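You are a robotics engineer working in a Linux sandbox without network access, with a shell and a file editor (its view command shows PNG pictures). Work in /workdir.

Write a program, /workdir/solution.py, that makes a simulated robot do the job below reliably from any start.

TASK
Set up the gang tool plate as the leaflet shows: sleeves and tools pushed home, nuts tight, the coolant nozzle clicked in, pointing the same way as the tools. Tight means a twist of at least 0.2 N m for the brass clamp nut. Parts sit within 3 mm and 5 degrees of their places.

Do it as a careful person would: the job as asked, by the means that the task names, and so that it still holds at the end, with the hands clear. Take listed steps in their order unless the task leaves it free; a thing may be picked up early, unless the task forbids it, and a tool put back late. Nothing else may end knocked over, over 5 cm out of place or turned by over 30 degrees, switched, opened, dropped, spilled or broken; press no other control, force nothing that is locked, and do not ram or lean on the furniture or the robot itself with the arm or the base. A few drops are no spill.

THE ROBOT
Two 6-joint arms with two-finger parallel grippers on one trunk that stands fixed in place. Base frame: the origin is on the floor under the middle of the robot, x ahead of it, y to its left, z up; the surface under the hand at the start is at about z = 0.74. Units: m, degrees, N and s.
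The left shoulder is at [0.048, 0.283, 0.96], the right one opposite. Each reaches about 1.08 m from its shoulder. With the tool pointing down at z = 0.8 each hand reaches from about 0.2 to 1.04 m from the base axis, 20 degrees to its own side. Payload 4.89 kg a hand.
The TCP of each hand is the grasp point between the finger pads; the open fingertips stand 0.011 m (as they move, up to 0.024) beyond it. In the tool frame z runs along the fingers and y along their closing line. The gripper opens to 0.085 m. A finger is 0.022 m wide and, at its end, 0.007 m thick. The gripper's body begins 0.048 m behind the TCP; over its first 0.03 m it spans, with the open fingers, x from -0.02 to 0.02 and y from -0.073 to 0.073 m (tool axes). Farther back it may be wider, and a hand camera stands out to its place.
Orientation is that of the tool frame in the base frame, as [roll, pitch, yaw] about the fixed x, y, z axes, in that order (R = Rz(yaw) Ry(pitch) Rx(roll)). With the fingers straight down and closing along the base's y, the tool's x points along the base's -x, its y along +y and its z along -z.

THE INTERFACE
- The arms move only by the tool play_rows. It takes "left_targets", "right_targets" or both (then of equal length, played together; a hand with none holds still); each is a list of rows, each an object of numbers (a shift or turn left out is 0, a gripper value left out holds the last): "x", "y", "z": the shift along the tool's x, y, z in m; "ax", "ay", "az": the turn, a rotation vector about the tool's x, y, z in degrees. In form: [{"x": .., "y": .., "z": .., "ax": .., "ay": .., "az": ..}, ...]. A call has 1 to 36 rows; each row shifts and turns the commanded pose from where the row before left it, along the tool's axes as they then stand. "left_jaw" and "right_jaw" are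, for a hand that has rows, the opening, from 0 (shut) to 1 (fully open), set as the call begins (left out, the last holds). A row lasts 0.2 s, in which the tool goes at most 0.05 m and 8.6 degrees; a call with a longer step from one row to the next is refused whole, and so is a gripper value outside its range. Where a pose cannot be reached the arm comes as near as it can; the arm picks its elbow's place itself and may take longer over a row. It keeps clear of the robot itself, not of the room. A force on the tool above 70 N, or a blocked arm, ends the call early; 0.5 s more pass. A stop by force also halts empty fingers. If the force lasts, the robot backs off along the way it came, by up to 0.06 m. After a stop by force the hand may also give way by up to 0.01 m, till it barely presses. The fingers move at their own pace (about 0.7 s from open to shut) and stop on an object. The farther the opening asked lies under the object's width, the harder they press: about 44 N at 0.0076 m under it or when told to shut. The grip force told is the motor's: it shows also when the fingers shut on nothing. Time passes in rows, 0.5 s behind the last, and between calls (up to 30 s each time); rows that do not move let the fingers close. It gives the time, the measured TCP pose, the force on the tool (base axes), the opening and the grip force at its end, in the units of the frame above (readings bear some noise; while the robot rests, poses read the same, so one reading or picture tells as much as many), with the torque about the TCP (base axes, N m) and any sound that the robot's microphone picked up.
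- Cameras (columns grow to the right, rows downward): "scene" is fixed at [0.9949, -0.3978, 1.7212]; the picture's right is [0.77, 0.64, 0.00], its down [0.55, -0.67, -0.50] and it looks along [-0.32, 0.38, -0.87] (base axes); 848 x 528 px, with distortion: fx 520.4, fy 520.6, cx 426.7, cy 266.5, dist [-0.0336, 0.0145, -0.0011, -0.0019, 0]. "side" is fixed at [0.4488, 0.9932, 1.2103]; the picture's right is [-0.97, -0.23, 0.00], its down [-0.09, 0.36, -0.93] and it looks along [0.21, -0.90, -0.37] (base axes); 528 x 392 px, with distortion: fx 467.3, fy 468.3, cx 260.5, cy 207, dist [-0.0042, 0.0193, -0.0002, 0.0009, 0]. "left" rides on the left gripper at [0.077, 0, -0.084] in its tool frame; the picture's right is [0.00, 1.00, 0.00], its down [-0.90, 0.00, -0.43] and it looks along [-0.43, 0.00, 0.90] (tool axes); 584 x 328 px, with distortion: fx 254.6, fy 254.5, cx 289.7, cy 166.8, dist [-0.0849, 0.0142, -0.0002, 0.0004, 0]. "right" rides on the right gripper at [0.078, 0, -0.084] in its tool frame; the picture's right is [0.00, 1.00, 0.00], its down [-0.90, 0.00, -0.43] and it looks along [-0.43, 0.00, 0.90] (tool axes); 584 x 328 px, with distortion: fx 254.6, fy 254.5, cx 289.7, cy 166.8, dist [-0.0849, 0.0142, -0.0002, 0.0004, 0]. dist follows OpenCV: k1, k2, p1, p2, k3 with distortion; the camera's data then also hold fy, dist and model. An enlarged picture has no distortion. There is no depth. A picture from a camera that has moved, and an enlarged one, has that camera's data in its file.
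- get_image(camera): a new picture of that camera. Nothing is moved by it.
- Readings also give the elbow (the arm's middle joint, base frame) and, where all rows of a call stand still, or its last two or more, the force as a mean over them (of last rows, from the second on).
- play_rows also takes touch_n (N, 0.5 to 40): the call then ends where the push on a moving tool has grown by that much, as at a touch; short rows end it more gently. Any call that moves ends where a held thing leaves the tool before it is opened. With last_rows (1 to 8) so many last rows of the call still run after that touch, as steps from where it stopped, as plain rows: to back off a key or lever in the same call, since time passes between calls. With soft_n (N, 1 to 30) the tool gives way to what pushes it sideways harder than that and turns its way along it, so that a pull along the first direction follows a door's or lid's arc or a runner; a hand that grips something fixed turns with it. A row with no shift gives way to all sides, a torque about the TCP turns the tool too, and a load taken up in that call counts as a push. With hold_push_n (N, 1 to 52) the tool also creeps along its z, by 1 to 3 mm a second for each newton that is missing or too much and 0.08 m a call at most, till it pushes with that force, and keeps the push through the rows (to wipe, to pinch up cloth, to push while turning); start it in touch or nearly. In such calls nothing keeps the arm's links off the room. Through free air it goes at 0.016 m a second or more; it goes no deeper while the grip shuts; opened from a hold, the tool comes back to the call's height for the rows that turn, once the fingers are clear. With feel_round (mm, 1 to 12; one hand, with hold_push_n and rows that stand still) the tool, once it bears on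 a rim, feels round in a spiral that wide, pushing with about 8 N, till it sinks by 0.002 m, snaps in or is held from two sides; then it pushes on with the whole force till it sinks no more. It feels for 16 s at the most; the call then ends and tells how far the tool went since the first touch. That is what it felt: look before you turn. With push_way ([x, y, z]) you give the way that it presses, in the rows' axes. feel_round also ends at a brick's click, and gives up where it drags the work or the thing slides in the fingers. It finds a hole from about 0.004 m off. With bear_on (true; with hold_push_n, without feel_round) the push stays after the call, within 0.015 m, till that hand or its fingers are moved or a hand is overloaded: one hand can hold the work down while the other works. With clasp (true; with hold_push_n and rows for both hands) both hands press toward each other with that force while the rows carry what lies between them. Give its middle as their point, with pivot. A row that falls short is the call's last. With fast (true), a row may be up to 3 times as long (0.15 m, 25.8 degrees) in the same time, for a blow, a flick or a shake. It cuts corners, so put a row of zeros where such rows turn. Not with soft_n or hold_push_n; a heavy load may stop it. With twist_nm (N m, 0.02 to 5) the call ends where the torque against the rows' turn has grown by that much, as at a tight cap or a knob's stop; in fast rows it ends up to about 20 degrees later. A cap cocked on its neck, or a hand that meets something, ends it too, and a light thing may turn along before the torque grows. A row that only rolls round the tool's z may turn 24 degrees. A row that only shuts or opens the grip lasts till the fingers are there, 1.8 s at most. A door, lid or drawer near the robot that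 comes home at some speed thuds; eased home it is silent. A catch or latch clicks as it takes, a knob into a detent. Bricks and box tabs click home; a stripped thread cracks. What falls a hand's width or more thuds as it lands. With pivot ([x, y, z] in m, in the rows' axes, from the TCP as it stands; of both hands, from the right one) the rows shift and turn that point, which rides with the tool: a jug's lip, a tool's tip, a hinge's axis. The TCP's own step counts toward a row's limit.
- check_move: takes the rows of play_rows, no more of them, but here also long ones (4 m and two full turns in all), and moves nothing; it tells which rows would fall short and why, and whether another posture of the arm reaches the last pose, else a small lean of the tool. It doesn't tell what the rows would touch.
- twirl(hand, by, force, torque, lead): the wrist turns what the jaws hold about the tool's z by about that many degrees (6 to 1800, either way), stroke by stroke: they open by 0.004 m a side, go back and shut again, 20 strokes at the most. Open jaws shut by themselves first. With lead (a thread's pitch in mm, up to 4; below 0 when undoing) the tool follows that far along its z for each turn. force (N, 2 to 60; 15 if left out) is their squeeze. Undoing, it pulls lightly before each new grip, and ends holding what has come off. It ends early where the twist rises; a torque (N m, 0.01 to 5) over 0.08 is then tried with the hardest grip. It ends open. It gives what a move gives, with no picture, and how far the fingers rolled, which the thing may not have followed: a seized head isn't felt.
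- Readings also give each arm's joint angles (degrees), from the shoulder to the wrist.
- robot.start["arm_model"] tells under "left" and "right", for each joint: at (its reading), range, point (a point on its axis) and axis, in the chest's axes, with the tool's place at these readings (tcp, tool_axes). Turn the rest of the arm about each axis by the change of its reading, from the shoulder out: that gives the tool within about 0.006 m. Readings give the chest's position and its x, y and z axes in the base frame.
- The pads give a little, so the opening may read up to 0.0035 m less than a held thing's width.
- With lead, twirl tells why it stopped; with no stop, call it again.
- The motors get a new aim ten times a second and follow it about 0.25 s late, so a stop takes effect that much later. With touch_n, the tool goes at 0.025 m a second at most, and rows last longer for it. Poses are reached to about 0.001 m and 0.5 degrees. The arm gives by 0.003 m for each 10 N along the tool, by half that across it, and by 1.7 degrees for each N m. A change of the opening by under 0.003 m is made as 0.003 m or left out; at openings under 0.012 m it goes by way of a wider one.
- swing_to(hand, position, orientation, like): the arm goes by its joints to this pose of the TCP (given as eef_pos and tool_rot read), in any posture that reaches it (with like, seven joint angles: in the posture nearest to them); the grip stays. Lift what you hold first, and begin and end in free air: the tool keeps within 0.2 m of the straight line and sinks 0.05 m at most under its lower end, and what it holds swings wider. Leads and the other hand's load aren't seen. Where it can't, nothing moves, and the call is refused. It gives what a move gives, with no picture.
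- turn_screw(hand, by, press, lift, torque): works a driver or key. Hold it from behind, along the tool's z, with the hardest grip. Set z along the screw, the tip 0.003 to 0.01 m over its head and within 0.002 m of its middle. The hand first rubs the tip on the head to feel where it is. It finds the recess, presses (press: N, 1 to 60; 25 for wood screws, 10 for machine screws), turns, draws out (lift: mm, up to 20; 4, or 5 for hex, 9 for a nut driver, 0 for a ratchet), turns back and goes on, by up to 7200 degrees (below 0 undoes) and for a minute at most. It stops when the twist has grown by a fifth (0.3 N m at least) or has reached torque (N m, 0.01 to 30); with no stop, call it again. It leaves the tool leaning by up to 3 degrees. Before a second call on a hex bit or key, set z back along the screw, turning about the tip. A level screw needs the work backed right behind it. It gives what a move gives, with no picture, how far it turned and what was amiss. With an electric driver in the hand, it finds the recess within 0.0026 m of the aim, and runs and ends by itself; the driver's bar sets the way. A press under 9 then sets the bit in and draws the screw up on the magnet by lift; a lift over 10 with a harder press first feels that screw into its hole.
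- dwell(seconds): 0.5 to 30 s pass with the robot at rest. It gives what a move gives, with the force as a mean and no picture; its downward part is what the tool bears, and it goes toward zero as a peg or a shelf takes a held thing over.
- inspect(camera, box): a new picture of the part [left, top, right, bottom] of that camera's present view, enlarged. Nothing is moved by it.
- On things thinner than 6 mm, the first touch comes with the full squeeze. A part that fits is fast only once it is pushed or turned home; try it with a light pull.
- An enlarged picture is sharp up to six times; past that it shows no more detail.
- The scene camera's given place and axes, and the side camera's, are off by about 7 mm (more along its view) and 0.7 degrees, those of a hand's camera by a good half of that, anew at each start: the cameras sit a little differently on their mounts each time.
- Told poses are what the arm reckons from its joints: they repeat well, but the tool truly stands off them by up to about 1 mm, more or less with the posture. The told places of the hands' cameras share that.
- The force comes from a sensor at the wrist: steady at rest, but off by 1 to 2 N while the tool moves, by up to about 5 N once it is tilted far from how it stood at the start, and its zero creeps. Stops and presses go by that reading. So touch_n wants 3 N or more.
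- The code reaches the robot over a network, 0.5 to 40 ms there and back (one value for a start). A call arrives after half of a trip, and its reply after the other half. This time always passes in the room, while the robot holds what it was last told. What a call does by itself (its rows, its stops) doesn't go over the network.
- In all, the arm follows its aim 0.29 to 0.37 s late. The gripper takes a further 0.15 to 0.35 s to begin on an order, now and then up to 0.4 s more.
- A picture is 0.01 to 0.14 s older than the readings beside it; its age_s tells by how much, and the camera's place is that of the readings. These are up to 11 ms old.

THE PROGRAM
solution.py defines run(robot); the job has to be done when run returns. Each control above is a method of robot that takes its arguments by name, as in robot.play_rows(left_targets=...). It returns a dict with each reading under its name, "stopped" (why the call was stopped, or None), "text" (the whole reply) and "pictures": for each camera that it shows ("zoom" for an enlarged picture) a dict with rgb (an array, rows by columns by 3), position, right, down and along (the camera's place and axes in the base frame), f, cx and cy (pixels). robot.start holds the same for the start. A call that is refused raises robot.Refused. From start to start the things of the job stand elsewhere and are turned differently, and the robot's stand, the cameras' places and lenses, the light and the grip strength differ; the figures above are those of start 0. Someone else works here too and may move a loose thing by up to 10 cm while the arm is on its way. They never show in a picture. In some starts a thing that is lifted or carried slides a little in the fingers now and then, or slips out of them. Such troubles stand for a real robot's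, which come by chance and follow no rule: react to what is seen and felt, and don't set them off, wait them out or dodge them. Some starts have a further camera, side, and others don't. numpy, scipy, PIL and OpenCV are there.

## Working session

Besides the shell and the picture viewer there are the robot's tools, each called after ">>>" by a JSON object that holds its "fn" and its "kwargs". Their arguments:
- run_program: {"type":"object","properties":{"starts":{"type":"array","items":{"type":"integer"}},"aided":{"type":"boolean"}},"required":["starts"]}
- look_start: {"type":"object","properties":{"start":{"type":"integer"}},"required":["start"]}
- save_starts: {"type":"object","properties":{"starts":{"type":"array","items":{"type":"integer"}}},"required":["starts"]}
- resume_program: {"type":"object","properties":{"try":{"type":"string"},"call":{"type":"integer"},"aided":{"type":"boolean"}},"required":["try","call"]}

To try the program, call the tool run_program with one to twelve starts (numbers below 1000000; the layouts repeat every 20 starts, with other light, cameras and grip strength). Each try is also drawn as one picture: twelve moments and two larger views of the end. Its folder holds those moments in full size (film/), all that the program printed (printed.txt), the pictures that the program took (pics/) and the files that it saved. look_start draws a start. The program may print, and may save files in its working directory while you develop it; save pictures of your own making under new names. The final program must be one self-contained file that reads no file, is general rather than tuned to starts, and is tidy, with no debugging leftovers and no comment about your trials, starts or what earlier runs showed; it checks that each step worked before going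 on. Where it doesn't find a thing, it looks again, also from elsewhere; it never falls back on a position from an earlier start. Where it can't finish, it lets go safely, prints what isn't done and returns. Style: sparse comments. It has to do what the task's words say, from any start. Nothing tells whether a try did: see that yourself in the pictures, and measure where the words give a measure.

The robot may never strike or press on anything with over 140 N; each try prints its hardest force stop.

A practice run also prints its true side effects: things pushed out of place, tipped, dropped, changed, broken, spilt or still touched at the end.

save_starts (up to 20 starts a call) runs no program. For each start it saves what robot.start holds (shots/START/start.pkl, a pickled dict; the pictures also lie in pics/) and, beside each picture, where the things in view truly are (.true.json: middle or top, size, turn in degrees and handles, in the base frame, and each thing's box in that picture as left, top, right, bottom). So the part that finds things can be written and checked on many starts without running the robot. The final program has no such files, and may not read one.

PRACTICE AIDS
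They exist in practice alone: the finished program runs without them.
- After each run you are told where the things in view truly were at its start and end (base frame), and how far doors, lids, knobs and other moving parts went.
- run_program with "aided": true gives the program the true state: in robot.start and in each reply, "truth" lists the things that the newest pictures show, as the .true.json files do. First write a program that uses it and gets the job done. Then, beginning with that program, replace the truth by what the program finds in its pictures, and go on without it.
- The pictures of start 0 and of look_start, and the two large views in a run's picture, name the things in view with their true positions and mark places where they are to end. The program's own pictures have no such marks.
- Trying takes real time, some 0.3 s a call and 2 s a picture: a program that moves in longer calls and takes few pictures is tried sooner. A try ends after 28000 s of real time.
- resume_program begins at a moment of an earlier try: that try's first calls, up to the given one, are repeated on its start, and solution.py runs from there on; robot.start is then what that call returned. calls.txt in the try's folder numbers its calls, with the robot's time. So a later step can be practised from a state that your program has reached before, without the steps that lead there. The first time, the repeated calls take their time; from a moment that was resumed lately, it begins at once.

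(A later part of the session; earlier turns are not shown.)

>>> {"fn": "run_program", "kwargs": {"starts": [2,7,11,13,16,17], "aided": true}}

```text
start 2: the program ran to its end; ended at 66 s after 48 calls; force stops 0; side effects: none; picture: runs/007_start2/film.png
truly, at the start (base frame, m): gang tool plate middle [0.605, 0.028, 0.775], turned 172.0 degrees; split tool holder middle [0.773, 0.201, 0.76], turned -57.0 degrees; bronze reducing sleeve middle [0.735, -0.136, 0.77], turned -89.0 degrees; red bar stop middle [0.607, -0.249, 0.77], turned -89.0 degrees; split tool holder middle [0.689, 0.249, 0.76], turned -44.0 degrees; bronze reducing sleeve middle [0.736, -0.192, 0.77], turned -89.0 degrees; yellow center drill middle [0.607, -0.137, 0.77], turned -89.0 degrees; split tool holder middle [0.651, 0.361, 0.76], turned 54.0 degrees; bronze reducing sleeve middle [0.736, -0.248, 0.77], turned -89.0 degrees; blue twist drill middle [0.599, -0.305, 0.77], turned -89.0 degrees; split tool holder middle [0.561, 0.513, 0.76], turned -161.0 degrees; bronze reducing sleeve middle [0.737, -0.304, 0.77], turned -89.0 degrees; green countersink middle [0.607, -0.193, 0.77], turned -89.0 degrees; brass clamp nut middle [0.589, 0.245, 0.748], turned 109.0 degrees; brass clamp nut middle [0.58, 0.391, 0.748], turned 66.0 degrees; brass clamp nut middle [0.419, 0.409, 0.748], turned -70.0 degrees
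truly, at the end (base frame, m): gang tool plate middle [0.605, 0.028, 0.775], turned 172.0 degrees; split tool holder middle [0.773, 0.201, 0.76], turned -57.0 degrees; bronze reducing sleeve middle [0.735, -0.136, 0.77], turned -89.0 degrees; red bar stop middle [0.607, -0.249, 0.77], turned -89.0 degrees; split tool holder middle [0.689, 0.249, 0.76], turned -44.0 degrees; bronze reducing sleeve middle [0.736, -0.192, 0.77], turned -89.0 degrees; yellow center drill middle [0.607, -0.137, 0.77], turned -89.0 degrees; split tool holder middle [0.651, 0.361, 0.76], turned 54.0 degrees; bronze reducing sleeve middle [0.736, -0.248, 0.77], turned -89.0 degrees; blue twist drill middle [0.599, -0.305, 0.77], turned -89.0 degrees; split tool holder middle [0.561, 0.513, 0.76], turned -161.0 degrees; bronze reducing sleeve middle [0.737, -0.304, 0.77], turned -89.0 degrees; green countersink middle [0.607, -0.193, 0.77], turned -89.0 degrees; brass clamp nut middle [0.589, 0.245, 0.748], turned 109.0 degrees; brass clamp nut middle [0.58, 0.391, 0.748], turned 66.0 degrees; brass clamp nut middle [0.419, 0.409, 0.748], turned -70.0 degrees
truth [605.  28. 740.][  0.   0. 172.]
left (np.float64(-24.212458212907862), np.float64(24.212458212727842), np.float64(0.1729098579647942))
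[24.3, 23.9, 0.0, 75.7, 99.4, 90.2, 24.4] [-0.0001 -0.0002  0.0006  0.0035  0.0018  0.0035]
left (np.float64(-24.212458212907862), np.float64(24.212458212727842), np.float64(0.2332602368632649))
[24.2, 30.7, 0.0, 88.8, 119.3, 90.1, 24.4] [0.     0.0003 0.0005 0.0017 0.0017 0.0035]
left (np.float64(-30.239082106915106), np.float64(90.24277028973496), np.float64(0.21562609462677862))
[30.2, 30.4, 0.0, 85.2, 115.5, 99.9, 90.3] [ 0.0002  0.0001  0.0012 -0.0015  0.0009  0.0017]
left (np.float64(-27.465325448181545), np.float64(-32.13826807398581), np.float64(0.15812999389906024))
[27.4, 36.7, 0.0, 72.4, 100.6, 95.2, -32.3] [-0.0004  0.0005  0.0006 -0.0002  0.0038 -0.0029]
left (np.float64(-20.06896768023485), np.float64(18.947431797828813), np.float64(0.10437945109364444))
[20.1, 44.8, 0.0, 58.5, 84.4, 83.2, 18.8] [-0.0007 -0.0011  0.0009 -0.0016  0.0017 -0.0029]
right (np.float64(28.47175632755802), np.float64(-28.47175632773803), np.float64(0.14251819602228277))
[28.5, 28.6, 0.0, 68.7, 97.2, 90.0, 28.4] [-0.001   0.0002  0.0012 -0.0017  0.0017  0.0017]
right (np.float64(28.47175632755802), np.float64(-28.47175632773803), np.float64(0.19988922882756632))
[28.5, 34.7, 0.0, 82.0, 116.7, 89.9, 28.4] [-0.0007  0.0001  0.0011  0.0017  0.0017  0.0017]
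right (np.float64(25.151826934488923), np.float64(34.43796141798201), np.float64(0.2591472047935086))
[25.2, 26.3, 0.0, 94.2, 129.0, 84.3, -34.6] [-0.0004 -0.0002  0.001   0.0013 -0.0047  0.0029]
right (np.float64(22.678030051429722), np.float64(-82.56633073464326), np.float64(0.19981715072586137))
[22.7, 32.2, 0.0, 81.9, 112.7, 80.2, 82.7] [-0.0008 -0.0002  0.0006 -0.0032  0.0021 -0.0011]
right (np.float64(23.834540151560994), np.float64(-22.544837521177566), np.float64(0.07635619065325228))
[23.9, 49.7, 0.0, 49.8, 81.0, 82.2, 22.5] [-0.0008  0.0004  0.0011 -0.0033 -0.      0.0029]

start 7: the program ran to its end; ended at 63 s after 48 calls; force stops 0; side effects: none; picture: runs/007_start7/film.png
truly, at the start (base frame, m): gang tool plate middle [0.759, 0.03, 0.775], turned -95.0 degrees; split tool holder middle [0.658, 0.04, 0.76], turned 29.0 degrees; bronze reducing sleeve middle [0.656, -0.201, 0.77], turned -64.0 degrees; red bar stop middle [0.588, -0.358, 0.77], turned -64.0 degrees; split tool holder middle [0.66, 0.271, 0.76], turned -11.0 degrees; bronze reducing sleeve middle [0.681, -0.252, 0.77], turned -64.0 degrees; yellow center drill middle [0.541, -0.256, 0.77], turned -64.0 degrees; split tool holder middle [0.5, 0.057, 0.76], turned -124.0 degrees; bronze reducing sleeve middle [0.705, -0.302, 0.77], turned -64.0 degrees; blue twist drill middle [0.604, -0.413, 0.77], turned -64.0 degrees; split tool holder middle [0.584, 0.052, 0.76], turned 21.0 degrees; bronze reducing sleeve middle [0.729, -0.353, 0.77], turned -64.0 degrees; green countersink middle [0.565, -0.307, 0.77], turned -64.0 degrees; brass clamp nut middle [0.593, 0.322, 0.748], turned 107.0 degrees; brass clamp nut middle [0.679, 0.445, 0.748], turned -7.0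 degrees; brass clamp nut middle [0.797, 0.503, 0.748], turned -141.0 degrees
truly, at the end (base frame, m): gang tool plate middle [0.759, 0.03, 0.775], turned -95.0 degrees; split tool holder middle [0.658, 0.04, 0.76], turned 29.0 degrees; bronze reducing sleeve middle [0.656, -0.201, 0.77], turned -64.0 degrees; red bar stop middle [0.588, -0.358, 0.77], turned -64.0 degrees; split tool holder middle [0.66, 0.271, 0.76], turned -11.0 degrees; bronze reducing sleeve middle [0.681, -0.252, 0.77], turned -64.0 degrees; yellow center drill middle [0.541, -0.256, 0.77], turned -64.0 degrees; split tool holder middle [0.5, 0.057, 0.76], turned -124.0 degrees; bronze reducing sleeve middle [0.705, -0.302, 0.77], turned -64.0 degrees; blue twist drill middle [0.604, -0.413, 0.77], turned -64.0 degrees; split tool holder middle [0.584, 0.052, 0.76], turned 21.0 degrees; bronze reducing sleeve middle [0.729, -0.353, 0.77], turned -64.0 degrees; green countersink middle [0.565, -0.307, 0.77], turned -64.0 degrees; brass clamp nut middle [0.593, 0.322, 0.748], turned 107.0 degrees; brass clamp nut middle [0.679, 0.445, 0.748], turned -7.0 degrees; brass clamp nut middle [0.797, 0.503, 0.748], turned -141.0 degrees
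truth [759.  30. 740.][  0.   0. -95.]
left (np.float64(-20.51254634478215), np.float64(20.51254634460213), np.float64(0.0872978531406603))
[20.5, 38.2, 0.0, 53.3, 91.4, 89.8, 20.6] [-0.0009 -0.0001  0.0012 -0.0035  0.0035  0.0018]
left (np.float64(-20.51254634478215), np.float64(20.51254634460213), np.float64(0.139973247846786))
[20.5, 42.7, 0.0, 68.2, 110.8, 89.7, 20.6] [-0.0007 -0.0004  0.0009 -0.0035  0.0017  0.0017]
left (np.float64(-25.312723965196604), np.float64(85.24074482116518), np.float64(0.11911874641368314))
[25.4, 43.8, 0.0, 62.7, 107.2, 100.2, 85.3] [-0.0013 -0.0004  0.001   0.0039 -0.0003 -0.0014]
left (np.float64(-24.03686056943642), np.float64(-35.54721651213253), np.float64(0.08000110610095112))
[24.0, 48.9, 0.0, 51.2, 91.8, 95.7, -35.5] [-0.0013 -0.0003  0.0006 -0.0017  0.003   0.0006]
left (np.float64(-18.51122209261503), np.float64(17.46469225055713), np.float64(0.05379843234900372))
[18.6, 53.8, 0.0, 42.1, 76.9, 83.8, 17.6] [-0.001  -0.0005  0.0011  0.0016 -0.0017  0.0011]
right (np.float64(24.629899193343352), np.float64(-24.629899193523375), np.float64(0.0578362788150536))
[24.7, 44.3, 0.0, 43.1, 87.3, 90.1, 24.9] [-0.0001  0.0011  0.0003 -0.0017  0.     -0.0017]
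right (np.float64(24.629899193343352), np.float64(-24.629899193523375), np.float64(0.10831843853295087))
[24.7, 47.4, 0.0, 59.7, 107.2, 90.0, 24.8] [-0.0002  0.0005  0.0006 -0.     -0.0017 -0.0017]
right (np.float64(21.052863133092323), np.float64(38.51902741742697), np.float64(0.15423431935817544))
[21.1, 39.9, 0.0, 71.5, 119.1, 83.8, -38.4] [-0.0001 -0.0002  0.0003 -0.0006  0.0024 -0.0014]
right (np.float64(19.935791742311885), np.float64(-79.78378097160342), np.float64(0.11513423028675018))
[20.0, 44.3, 0.0, 61.2, 103.4, 80.1, 79.8] [ 0.      0.0002 -0.0001 -0.0011  0.0053  0.0009]
right (np.float64(22.3331315351724), np.float64(-21.10813227177333), np.float64(0.02545068880700707))
[22.3, 60.7, 0.0, 28.9, 71.2, 82.5, 21.1] [ 0.      0.0004  0.0007  0.0016 -0.0017 -0.0006]

start 11: the program ran to its end; ended at 63 s after 48 calls; force stops 0; side effects: none; picture: runs/007_start11/film.png
truly, at the start (base frame, m): gang tool plate middle [0.632, 0.042, 0.775], turned -31.0 degrees; split tool holder middle [0.862, 0.242, 0.76], turned 96.0 degrees; bronze reducing sleeve middle [0.767, -0.232, 0.77], turned -115.0 degrees; red bar stop middle [0.603, -0.28, 0.77], turned -115.0 degrees; split tool holder middle [0.595, 0.2, 0.76], turned -30.0 degrees; bronze reducing sleeve middle [0.744, -0.283, 0.77], turned -115.0 degrees; yellow center drill middle [0.651, -0.179, 0.77], turned -115.0 degrees; split tool holder middle [0.554, 0.354, 0.76], turned 101.0 degrees; bronze reducing sleeve middle [0.721, -0.334, 0.77], turned -115.0 degrees; blue twist drill middle [0.572, -0.328, 0.77], turned -115.0 degrees; split tool holder middle [0.629, 0.308, 0.76], turned 160.0 degrees; bronze reducing sleeve middle [0.697, -0.385, 0.77], turned -115.0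 degrees; green countersink middle [0.627, -0.23, 0.77], turned -115.0 degrees; brass clamp nut middle [0.849, -0.039, 0.748], turned -135.0 degrees; brass clamp nut middle [0.757, 0.255, 0.748], turned -95.0 degrees; brass clamp nut middle [0.84, 0.024, 0.748], turned -115.0 degrees
truly, at the end (base frame, m): gang tool plate middle [0.632, 0.042, 0.775], turned -31.0 degrees; split tool holder middle [0.862, 0.242, 0.76], turned 96.0 degrees; bronze reducing sleeve middle [0.767, -0.232, 0.77], turned -115.0 degrees; red bar stop middle [0.603, -0.28, 0.77], turned -115.0 degrees; split tool holder middle [0.595, 0.2, 0.76], turned -30.0 degrees; bronze reducing sleeve middle [0.744, -0.283, 0.77], turned -115.0 degrees; yellow center drill middle [0.651, -0.179, 0.77], turned -115.0 degrees; split tool holder middle [0.554, 0.354, 0.76], turned 101.0 degrees; bronze reducing sleeve middle [0.721, -0.334, 0.77], turned -115.0 degrees; blue twist drill middle [0.572, -0.328, 0.77], turned -115.0 degrees; split tool holder middle [0.629, 0.308, 0.76], turned 160.0 degrees; bronze reducing sleeve middle [0.697, -0.385, 0.77], turned -115.0 degrees; green countersink middle [0.627, -0.23, 0.77], turned -115.0 degrees; brass clamp nut middle [0.849, -0.039, 0.748], turned -135.0 degrees; brass clamp nut middle [0.757, 0.255, 0.748], turned -95.0 degrees; brass clamp nut middle [0.84, 0.024, 0.748], turned -115.0 degrees
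truth [632.  42. 740.][  0.   0. -31.]
left (np.float64(-22.187572216072898), np.float64(22.187572215892867), np.float64(0.16025236846646917))
[22.2, 25.8, 0.0, 73.1, 98.8, 90.0, 22.1] [-0.001   0.      0.0001  0.0017 -0.     -0.0017]
left (np.float64(-22.187572216072898), np.float64(22.187572215892867), np.float64(0.2193232884536136))
[22.2, 32.3, 0.0, 86.3, 118.6, 90.0, 22.1] [-0.001   0.0006 -0.0002 -0.      0.     -0.0017]
left (np.float64(-28.082595104084074), np.float64(88.05303863468511), np.float64(0.20474889020419784))
[28.2, 31.9, 0.0, 83.1, 115.4, 100.2, 88.3] [-0.0003  0.0001  0.      0.0022 -0.0032  0.0032]
left (np.float64(-25.536074371125615), np.float64(-34.055825516744584), np.float64(0.14555709271773776))
[25.5, 38.6, 0.0, 69.4, 99.6, 95.6, -34.0] [-0.0002 -0.0004  0.0002  0.0007  0.0024  0.0003]
left (np.float64(-18.4523829124427), np.float64(17.40874381966454), np.float64(0.08785322771969883))
[18.5, 47.6, 0.0, 53.7, 82.0, 83.8, 17.5] [-0.0009  0.      0.      0.0016  0.0017  0.0011]
right (np.float64(28.42699372432959), np.float64(-28.426993724509625), np.float64(0.11574121464862719))
[28.6, 33.2, 0.0, 61.6, 94.6, 90.3, 28.6] [-0.001   0.0004  0.0009 -0.0052  0.      0.    ]
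right (np.float64(28.42699372432959), np.float64(-28.426993724509625), np.float64(0.1707307960048825))
[28.5, 38.6, 0.0, 75.2, 113.7, 90.2, 28.5] [-0.0002  0.0003  0.0012 -0.0052  0.      0.    ]
right (np.float64(25.256229497880607), np.float64(34.334125346405116), np.float64(0.2300982005990505))
[25.2, 29.9, 0.0, 88.4, 126.9, 84.2, -34.2] [-0.     -0.      0.0013  0.0045 -0.0026 -0.0017]
right (np.float64(22.878971291147263), np.float64(-82.77027161459517), np.float64(0.17060662167826468))
[22.9, 36.2, 0.0, 75.3, 110.1, 80.1, 82.8] [-0.0003  0.0003  0.0007 -0.0017  0.003   0.0006]
right (np.float64(23.964469923934452), np.float64(-22.669321663338007), np.float64(0.04691389346786412))
[24.0, 55.4, 0.0, 39.3, 76.3, 82.1, 22.7] [-0.0006  0.      0.0001 -0.0016 -0.0017  0.0006]

start 13: the program ran to its end; ended at 64 s after 48 calls; force stops 0; side effects: none; picture: runs/007_start13/film.png
truly, at the start (base frame, m): gang tool plate middle [0.79, -0.024, 0.775], turned 178.0 degrees; split tool holder middle [0.888, 0.138, 0.76], turned -30.0 degrees; bronze reducing sleeve middle [0.824, -0.11, 0.77], turned -92.0 degrees; red bar stop middle [0.691, -0.217, 0.77], turned -92.0 degrees; split tool holder middle [0.707, 0.399, 0.76], turned 152.0 degrees; bronze reducing sleeve middle [0.822, -0.166, 0.77], turned -92.0 degrees; yellow center drill middle [0.697, -0.105, 0.77], turned -92.0 degrees; split tool holder middle [0.958, 0.36, 0.76], turned -18.0 degrees; bronze reducing sleeve middle [0.82, -0.222, 0.77], turned -92.0 degrees; blue twist drill middle [0.68, -0.273, 0.77], turned -92.0 degrees; split tool holder middle [0.758, 0.191, 0.76], turned -3.0 degrees; bronze reducing sleeve middle [0.818, -0.278, 0.77], turned -92.0 degrees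; green countersink middle [0.694, -0.161, 0.77], turned -92.0 degrees; brass clamp nut middle [0.897, 0.237, 0.748], turned 146.0 degrees; brass clamp nut middle [0.712, 0.305, 0.748], turned 5.0 degrees; brass clamp nut middle [0.79, 0.078, 0.748], turned 44.0 degrees
truly, at the end (base frame, m): gang tool plate middle [0.79, -0.024, 0.775], turned 178.0 degrees; split tool holder middle [0.888, 0.138, 0.76], turned -30.0 degrees; bronze reducing sleeve middle [0.824, -0.11, 0.77], turned -92.0 degrees; red bar stop middle [0.691, -0.217, 0.77], turned -92.0 degrees; split tool holder middle [0.707, 0.399, 0.76], turned 152.0 degrees; bronze reducing sleeve middle [0.822, -0.166, 0.77], turned -92.0 degrees; yellow center drill middle [0.697, -0.105, 0.77], turned -92.0 degrees; split tool holder middle [0.958, 0.36, 0.76], turned -18.0 degrees; bronze reducing sleeve middle [0.82, -0.222, 0.77], turned -92.0 degrees; blue twist drill middle [0.68, -0.273, 0.77], turned -92.0 degrees; split tool holder middle [0.758, 0.191, 0.76], turned -3.0 degrees; bronze reducing sleeve middle [0.818, -0.278, 0.77], turned -92.0 degrees; green countersink middle [0.694, -0.161, 0.77], turned -92.0 degrees; brass clamp nut middle [0.897, 0.237, 0.748], turned 146.0 degrees; brass clamp nut middle [0.712, 0.305, 0.748], turned 5.0 degrees; brass clamp nut middle [0.79, 0.078, 0.748], turned 44.0 degrees
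truth [790. -24. 740.][  0.   0. 178.]
left (np.float64(-24.23157889303829), np.float64(24.231578892858273), np.float64(0.0609258075617064))
[24.3, 43.7, 0.0, 44.1, 87.5, 90.0, 24.5] [-0.0008 -0.0014 -0.0003  0.0017  0.0035  0.0017]
left (np.float64(-24.23157889303829), np.float64(24.231578892858273), np.float64(0.11162904477770141))
[24.3, 46.9, 0.0, 60.6, 107.3, 90.0, 24.4] [-0.0015 -0.0009  0.0001 -0.      0.0035  0.0017]
left (np.float64(-28.81580802360591), np.float64(88.7975452762078), np.float64(0.08730498217819371))
[28.9, 48.7, 0.0, 53.9, 102.9, 99.9, 89.1] [-0.0013 -0.0009 -0.0006 -0.0032 -0.0021  0.0046]
left (np.float64(-27.43156067320532), np.float64(-32.17181272075696), np.float64(0.04961619133551676))
[27.6, 55.0, 0.0, 39.9, 86.3, 95.5, -31.9] [-0.0013 -0.0014  0.      0.0039  0.0003 -0.0003]
left (np.float64(-21.96136649694113), np.float64(20.752881285641113), np.float64(0.02842504672385937))
[22.0, 59.9, 0.0, 30.8, 72.0, 82.4, 20.9] [-0.0012 -0.0011 -0.0006 -0.0033  0.0017  0.0029]
right (np.float64(20.937640326409603), np.float64(-20.937640326589626), np.float64(0.08449899594766541))
[21.0, 38.7, 0.0, 52.6, 91.2, 89.9, 21.1] [-0.0009  0.001   0.0009  0.0017  0.0017 -0.0017]
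right (np.float64(20.937640326409603), np.float64(-20.937640326589626), np.float64(0.13695755945847154))
[20.9, 43.2, 0.0, 67.4, 110.6, 89.8, 21.1] [-0.0004  0.0007  0.0003  0.0035 -0.     -0.0017]
right (np.float64(17.004993634503567), np.float64(42.55776538909703), np.float64(0.18010726162561308))
[17.1, 36.3, 0.0, 77.6, 121.3, 83.3, -42.6] [-0.0003  0.0007  0.0002 -0.0024 -0.0006  0.0014]
right (np.float64(16.06403470578409), np.float64(-75.85761482368702), np.float64(0.13940983347688252))
[16.0, 40.4, 0.0, 67.8, 105.5, 80.1, 76.0] [-0.0009  0.0002  0.0009  0.0005  0.0062 -0.0026]
right (np.float64(18.903724983594106), np.float64(-17.83801695281956), np.float64(0.051106718240373716))
[18.9, 54.5, 0.0, 40.9, 76.4, 83.6, 17.8] [-0.0004  0.0003 -0.0001  0.0016  0.     -0.0006]

start 16: the program ran to its end; ended at 62 s after 48 calls; force stops 0; side effects: none; picture: runs/007_start16/film.png
truly, at the start (base frame, m): gang tool plate middle [0.524, 0.165, 0.775], turned -18.0 degrees; split tool holder middle [0.746, 0.076, 0.76], turned 28.0 degrees; bronze reducing sleeve middle [0.684, -0.091, 0.77], turned -107.0 degrees; red bar stop middle [0.528, -0.159, 0.77], turned -107.0 degrees; split tool holder middle [0.572, 0.337, 0.76], turned -130.0 degrees; bronze reducing sleeve middle [0.668, -0.144, 0.77], turned -107.0 degrees; yellow center drill middle [0.562, -0.053, 0.77], turned -107.0 degrees; split tool holder middle [0.43, 0.333, 0.76], turned 140.0 degrees; bronze reducing sleeve middle [0.651, -0.198, 0.77], turned -107.0 degrees; blue twist drill middle [0.503, -0.21, 0.77], turned -107.0 degrees; split tool holder middle [0.816, 0.446, 0.76], turned -119.0 degrees; bronze reducing sleeve middle [0.635, -0.251, 0.77], turned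 -107.0 degrees; green countersink middle [0.545, -0.106, 0.77], turned -107.0 degrees; brass clamp nut middle [0.79, 0.344, 0.748], turned -58.0 degrees; brass clamp nut middle [0.539, 0.409, 0.748], turned -123.0 degrees; brass clamp nut middle [0.578, 0.466, 0.748], turned 19.0 degrees
truly, at the end (base frame, m): gang tool plate middle [0.524, 0.165, 0.775], turned -18.0 degrees; split tool holder middle [0.746, 0.076, 0.76], turned 28.0 degrees; bronze reducing sleeve middle [0.684, -0.091, 0.77], turned -107.0 degrees; red bar stop middle [0.528, -0.159, 0.77], turned -107.0 degrees; split tool holder middle [0.572, 0.337, 0.76], turned -130.0 degrees; bronze reducing sleeve middle [0.668, -0.144, 0.77], turned -107.0 degrees; yellow center drill middle [0.562, -0.053, 0.77], turned -107.0 degrees; split tool holder middle [0.43, 0.333, 0.76], turned 140.0 degrees; bronze reducing sleeve middle [0.651, -0.198, 0.77], turned -107.0 degrees; blue twist drill middle [0.503, -0.21, 0.77], turned -107.0 degrees; split tool holder middle [0.816, 0.446, 0.76], turned -119.0 degrees; bronze reducing sleeve middle [0.635, -0.251, 0.77], turned -107.0 degrees; green countersink middle [0.545, -0.106, 0.77], turned -107.0 degrees; brass clamp nut middle [0.79, 0.344, 0.748], turned -58.0 degrees; brass clamp nut middle [0.539, 0.409, 0.748], turned -123.0 degrees; brass clamp nut middle [0.578, 0.466, 0.748], turned 19.0 degrees
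truth [524. 165. 740.][  0.   0. -18.]
left (np.float64(-14.131322495520589), np.float64(14.131322495340571), np.float64(0.2939265395462173))
[14.2, 4.5, 0.0, 100.5, 105.0, 90.1, 14.1] [-0.001  -0.0001  0.0004  0.0017 -0.     -0.0017]
left (np.float64(-14.131322495520589), np.float64(14.131322495340571), np.float64(0.37033922823792215))
[14.2, 13.9, 0.0, 113.9, 127.8, 90.1, 14.1] [-0.0008  0.0002 -0.0001  0.0035 -0.     -0.0017]
left (np.float64(-21.749105311173132), np.float64(81.62361444067834), np.float64(0.3587347216525313))
[21.8, 12.5, 0.0, 111.8, 125.7, 100.0, 81.7] [-0.0005 -0.0004  0.0002  0.0024  0.0006 -0.0014]
left (np.float64(-19.183545056028418), np.float64(-40.38305675927638), np.float64(0.2973318040823322))
[19.3, 18.5, 0.0, 101.2, 112.1, 96.6, -40.4] [ 0.     -0.0002  0.      0.0009 -0.0015 -0.002 ]
left (np.float64(-11.138460274414873), np.float64(10.48207711176458), np.float64(0.23220938986476325))
[11.2, 26.8, 0.0, 88.6, 95.5, 86.2, 10.6] [-0.0004  0.0001 -0.0004  0.0016  0.0035  0.0011]
right (np.float64(41.24140667110951), np.float64(-41.241406671289525), np.float64(0.10542511050383829))
[41.3, 34.9, 0.0, 58.9, 93.8, 89.9, 41.4] [-0.0014  0.0006 -0.0002  0.      0.0035 -0.0017]
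right (np.float64(41.24140667110951), np.float64(-41.241406671289525), np.float64(0.15955127700977723))
[41.2, 40.1, 0.0, 72.8, 112.9, 89.8, 41.3] [-0.0003  0.0003  0.0001  0.0017  0.0035 -0.0017]
right (np.float64(39.31146533890381), np.float64(20.400301229878515), np.float64(0.22351714296990854))
[39.2, 31.0, 0.0, 87.0, 127.5, 86.3, -20.6] [ 0.0001 -0.0001  0.0004  0.0024  0.0006  0.002 ]
right (np.float64(35.76800884886989), np.float64(-95.85637587120485), np.float64(0.1755034008793236))
[35.8, 35.8, 0.0, 76.8, 113.7, 80.1, 96.0] [-0.001   0.0003  0.0003 -0.0007 -0.0024 -0.002 ]
right (np.float64(35.01399080091606), np.float64(-33.357784434760276), np.float64(0.05603948128581493))
[35.0, 53.6, 0.0, 43.1, 80.2, 78.6, 33.4] [-0.0004  0.0003  0.0004  0.0016 -0.0017 -0.0006]

start 17: the program ran to its end; ended at 64 s after 48 calls; force stops 0; side effects: none; picture: runs/007_start17/film.png
truly, at the start (base frame, m): gang tool plate middle [0.713, -0.036, 0.775], turned -91.0 degrees; split tool holder middle [0.511, 0.062, 0.76], turned 65.0 degrees; bronze reducing sleeve middle [0.768, -0.26, 0.77], turned -90.0 degrees; red bar stop middle [0.639, -0.371, 0.77], turned -90.0 degrees; split tool holder middle [0.431, 0.208, 0.76], turned -27.0 degrees; bronze reducing sleeve middle [0.768, -0.316, 0.77], turned -90.0 degrees; yellow center drill middle [0.641, -0.259, 0.77], turned -90.0 degrees; split tool holder middle [0.643, 0.259, 0.76], turned 122.0 degrees; bronze reducing sleeve middle [0.768, -0.372, 0.77], turned -90.0 degrees; blue twist drill middle [0.629, -0.427, 0.77], turned -90.0 degrees; split tool holder middle [0.507, 0.192, 0.76], turned -158.0 degrees; bronze reducing sleeve middle [0.767, -0.428, 0.77], turned -90.0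 degrees; green countersink middle [0.639, -0.315, 0.77], turned -90.0 degrees; brass clamp nut middle [0.62, -0.075, 0.748], turned -126.0 degrees; brass clamp nut middle [0.512, -0.167, 0.748], turned -75.0 degrees; brass clamp nut middle [0.666, 0.192, 0.748], turned 3.0 degrees
truly, at the end (base frame, m): gang tool plate middle [0.713, -0.036, 0.775], turned -91.0 degrees; split tool holder middle [0.511, 0.062, 0.76], turned 65.0 degrees; bronze reducing sleeve middle [0.768, -0.26, 0.77], turned -90.0 degrees; red bar stop middle [0.639, -0.371, 0.77], turned -90.0 degrees; split tool holder middle [0.431, 0.208, 0.76], turned -27.0 degrees; bronze reducing sleeve middle [0.768, -0.316, 0.77], turned -90.0 degrees; yellow center drill middle [0.641, -0.259, 0.77], turned -90.0 degrees; split tool holder middle [0.643, 0.259, 0.76], turned 122.0 degrees; bronze reducing sleeve middle [0.768, -0.372, 0.77], turned -90.0 degrees; blue twist drill middle [0.629, -0.427, 0.77], turned -90.0 degrees; split tool holder middle [0.507, 0.192, 0.76], turned -158.0 degrees; bronze reducing sleeve middle [0.767, -0.428, 0.77], turned -90.0 degrees; green countersink middle [0.639, -0.315, 0.77], turned -90.0 degrees; brass clamp nut middle [0.62, -0.075, 0.748], turned -126.0 degrees; brass clamp nut middle [0.512, -0.167, 0.748], turned -75.0 degrees; brass clamp nut middle [0.666, 0.192, 0.748], turned 3.0 degrees
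truth [713. -36. 740.][  0.   0. -91.]
left (np.float64(-25.241400258074172), np.float64(25.241400257894146), np.float64(0.05999794605944464))
[25.3, 43.6, 0.0, 44.3, 87.8, 90.1, 25.2] [-0.0006  0.0002 -0.0005  0.0017  0.0017 -0.0017]
left (np.float64(-25.241400258074172), np.float64(25.241400257894146), np.float64(0.11063457780677033))
[25.3, 47.1, 0.0, 60.3, 107.3, 90.1, 25.2] [ 0.0001 -0.0002  0.0003  0.0017 -0.     -0.0017]
left (np.float64(-30.304143946787303), np.float64(90.30883576697885), np.float64(0.09562919855696494))
[30.3, 47.3, 0.0, 56.2, 103.7, 100.0, 90.1] [-0.     -0.0001  0.0004 -0.0017 -0.003  -0.0041]
left (np.float64(-28.15523521157191), np.float64(-31.452975097635075), np.float64(0.04255764882224511))
[28.1, 56.2, 0.0, 37.7, 85.5, 95.1, -31.5] [-0.0003  0.0001 -0.0007 -0.003  -0.0017  0.    ]
left (np.float64(-22.702552869784647), np.float64(21.461334694227368), np.float64(0.02244637126811322))
[22.6, 61.6, 0.0, 27.3, 70.5, 82.2, 21.4] [ 0.0003  0.0006 -0.0001 -0.0033  0.      0.0012]
right (np.float64(20.269291576738063), np.float64(-20.26929157691807), np.float64(0.09556088996258227))
[20.3, 36.5, 0.0, 56.2, 92.7, 90.0, 20.4] [-0.0012 -0.0002  0.0014  0.0017 -0.     -0.0017]
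right (np.float64(20.269291576738063), np.float64(-20.26929157691807), np.float64(0.14888744249821106))
[20.3, 41.4, 0.0, 70.4, 111.8, 89.9, 20.4] [-0.0003  0.0005  0.0017  0.0017 -0.     -0.0035]
right (np.float64(16.556332199796046), np.float64(43.00594810128173), np.float64(0.20353174605856839))
[16.7, 33.2, 0.0, 82.8, 123.5, 83.3, -42.8] [-0.0005  0.0007  0.0011 -0.0017 -0.003  -0.0024]
right (np.float64(15.174760704666454), np.float64(-74.95635128736268), np.float64(0.14439216966371482))
[15.2, 39.6, 0.0, 69.1, 105.9, 80.2, 74.9] [-0.0008  0.0003  0.0008  0.0013  0.0047  0.0006]
right (np.float64(18.116470857558326), np.float64(-17.089412861926373), np.float64(0.05645729161053836))
[18.1, 53.1, 0.0, 43.4, 77.5, 83.8, 17.3] [-0.0006  0.0003  0.001   0.0016 -0.0035 -0.0041]
```

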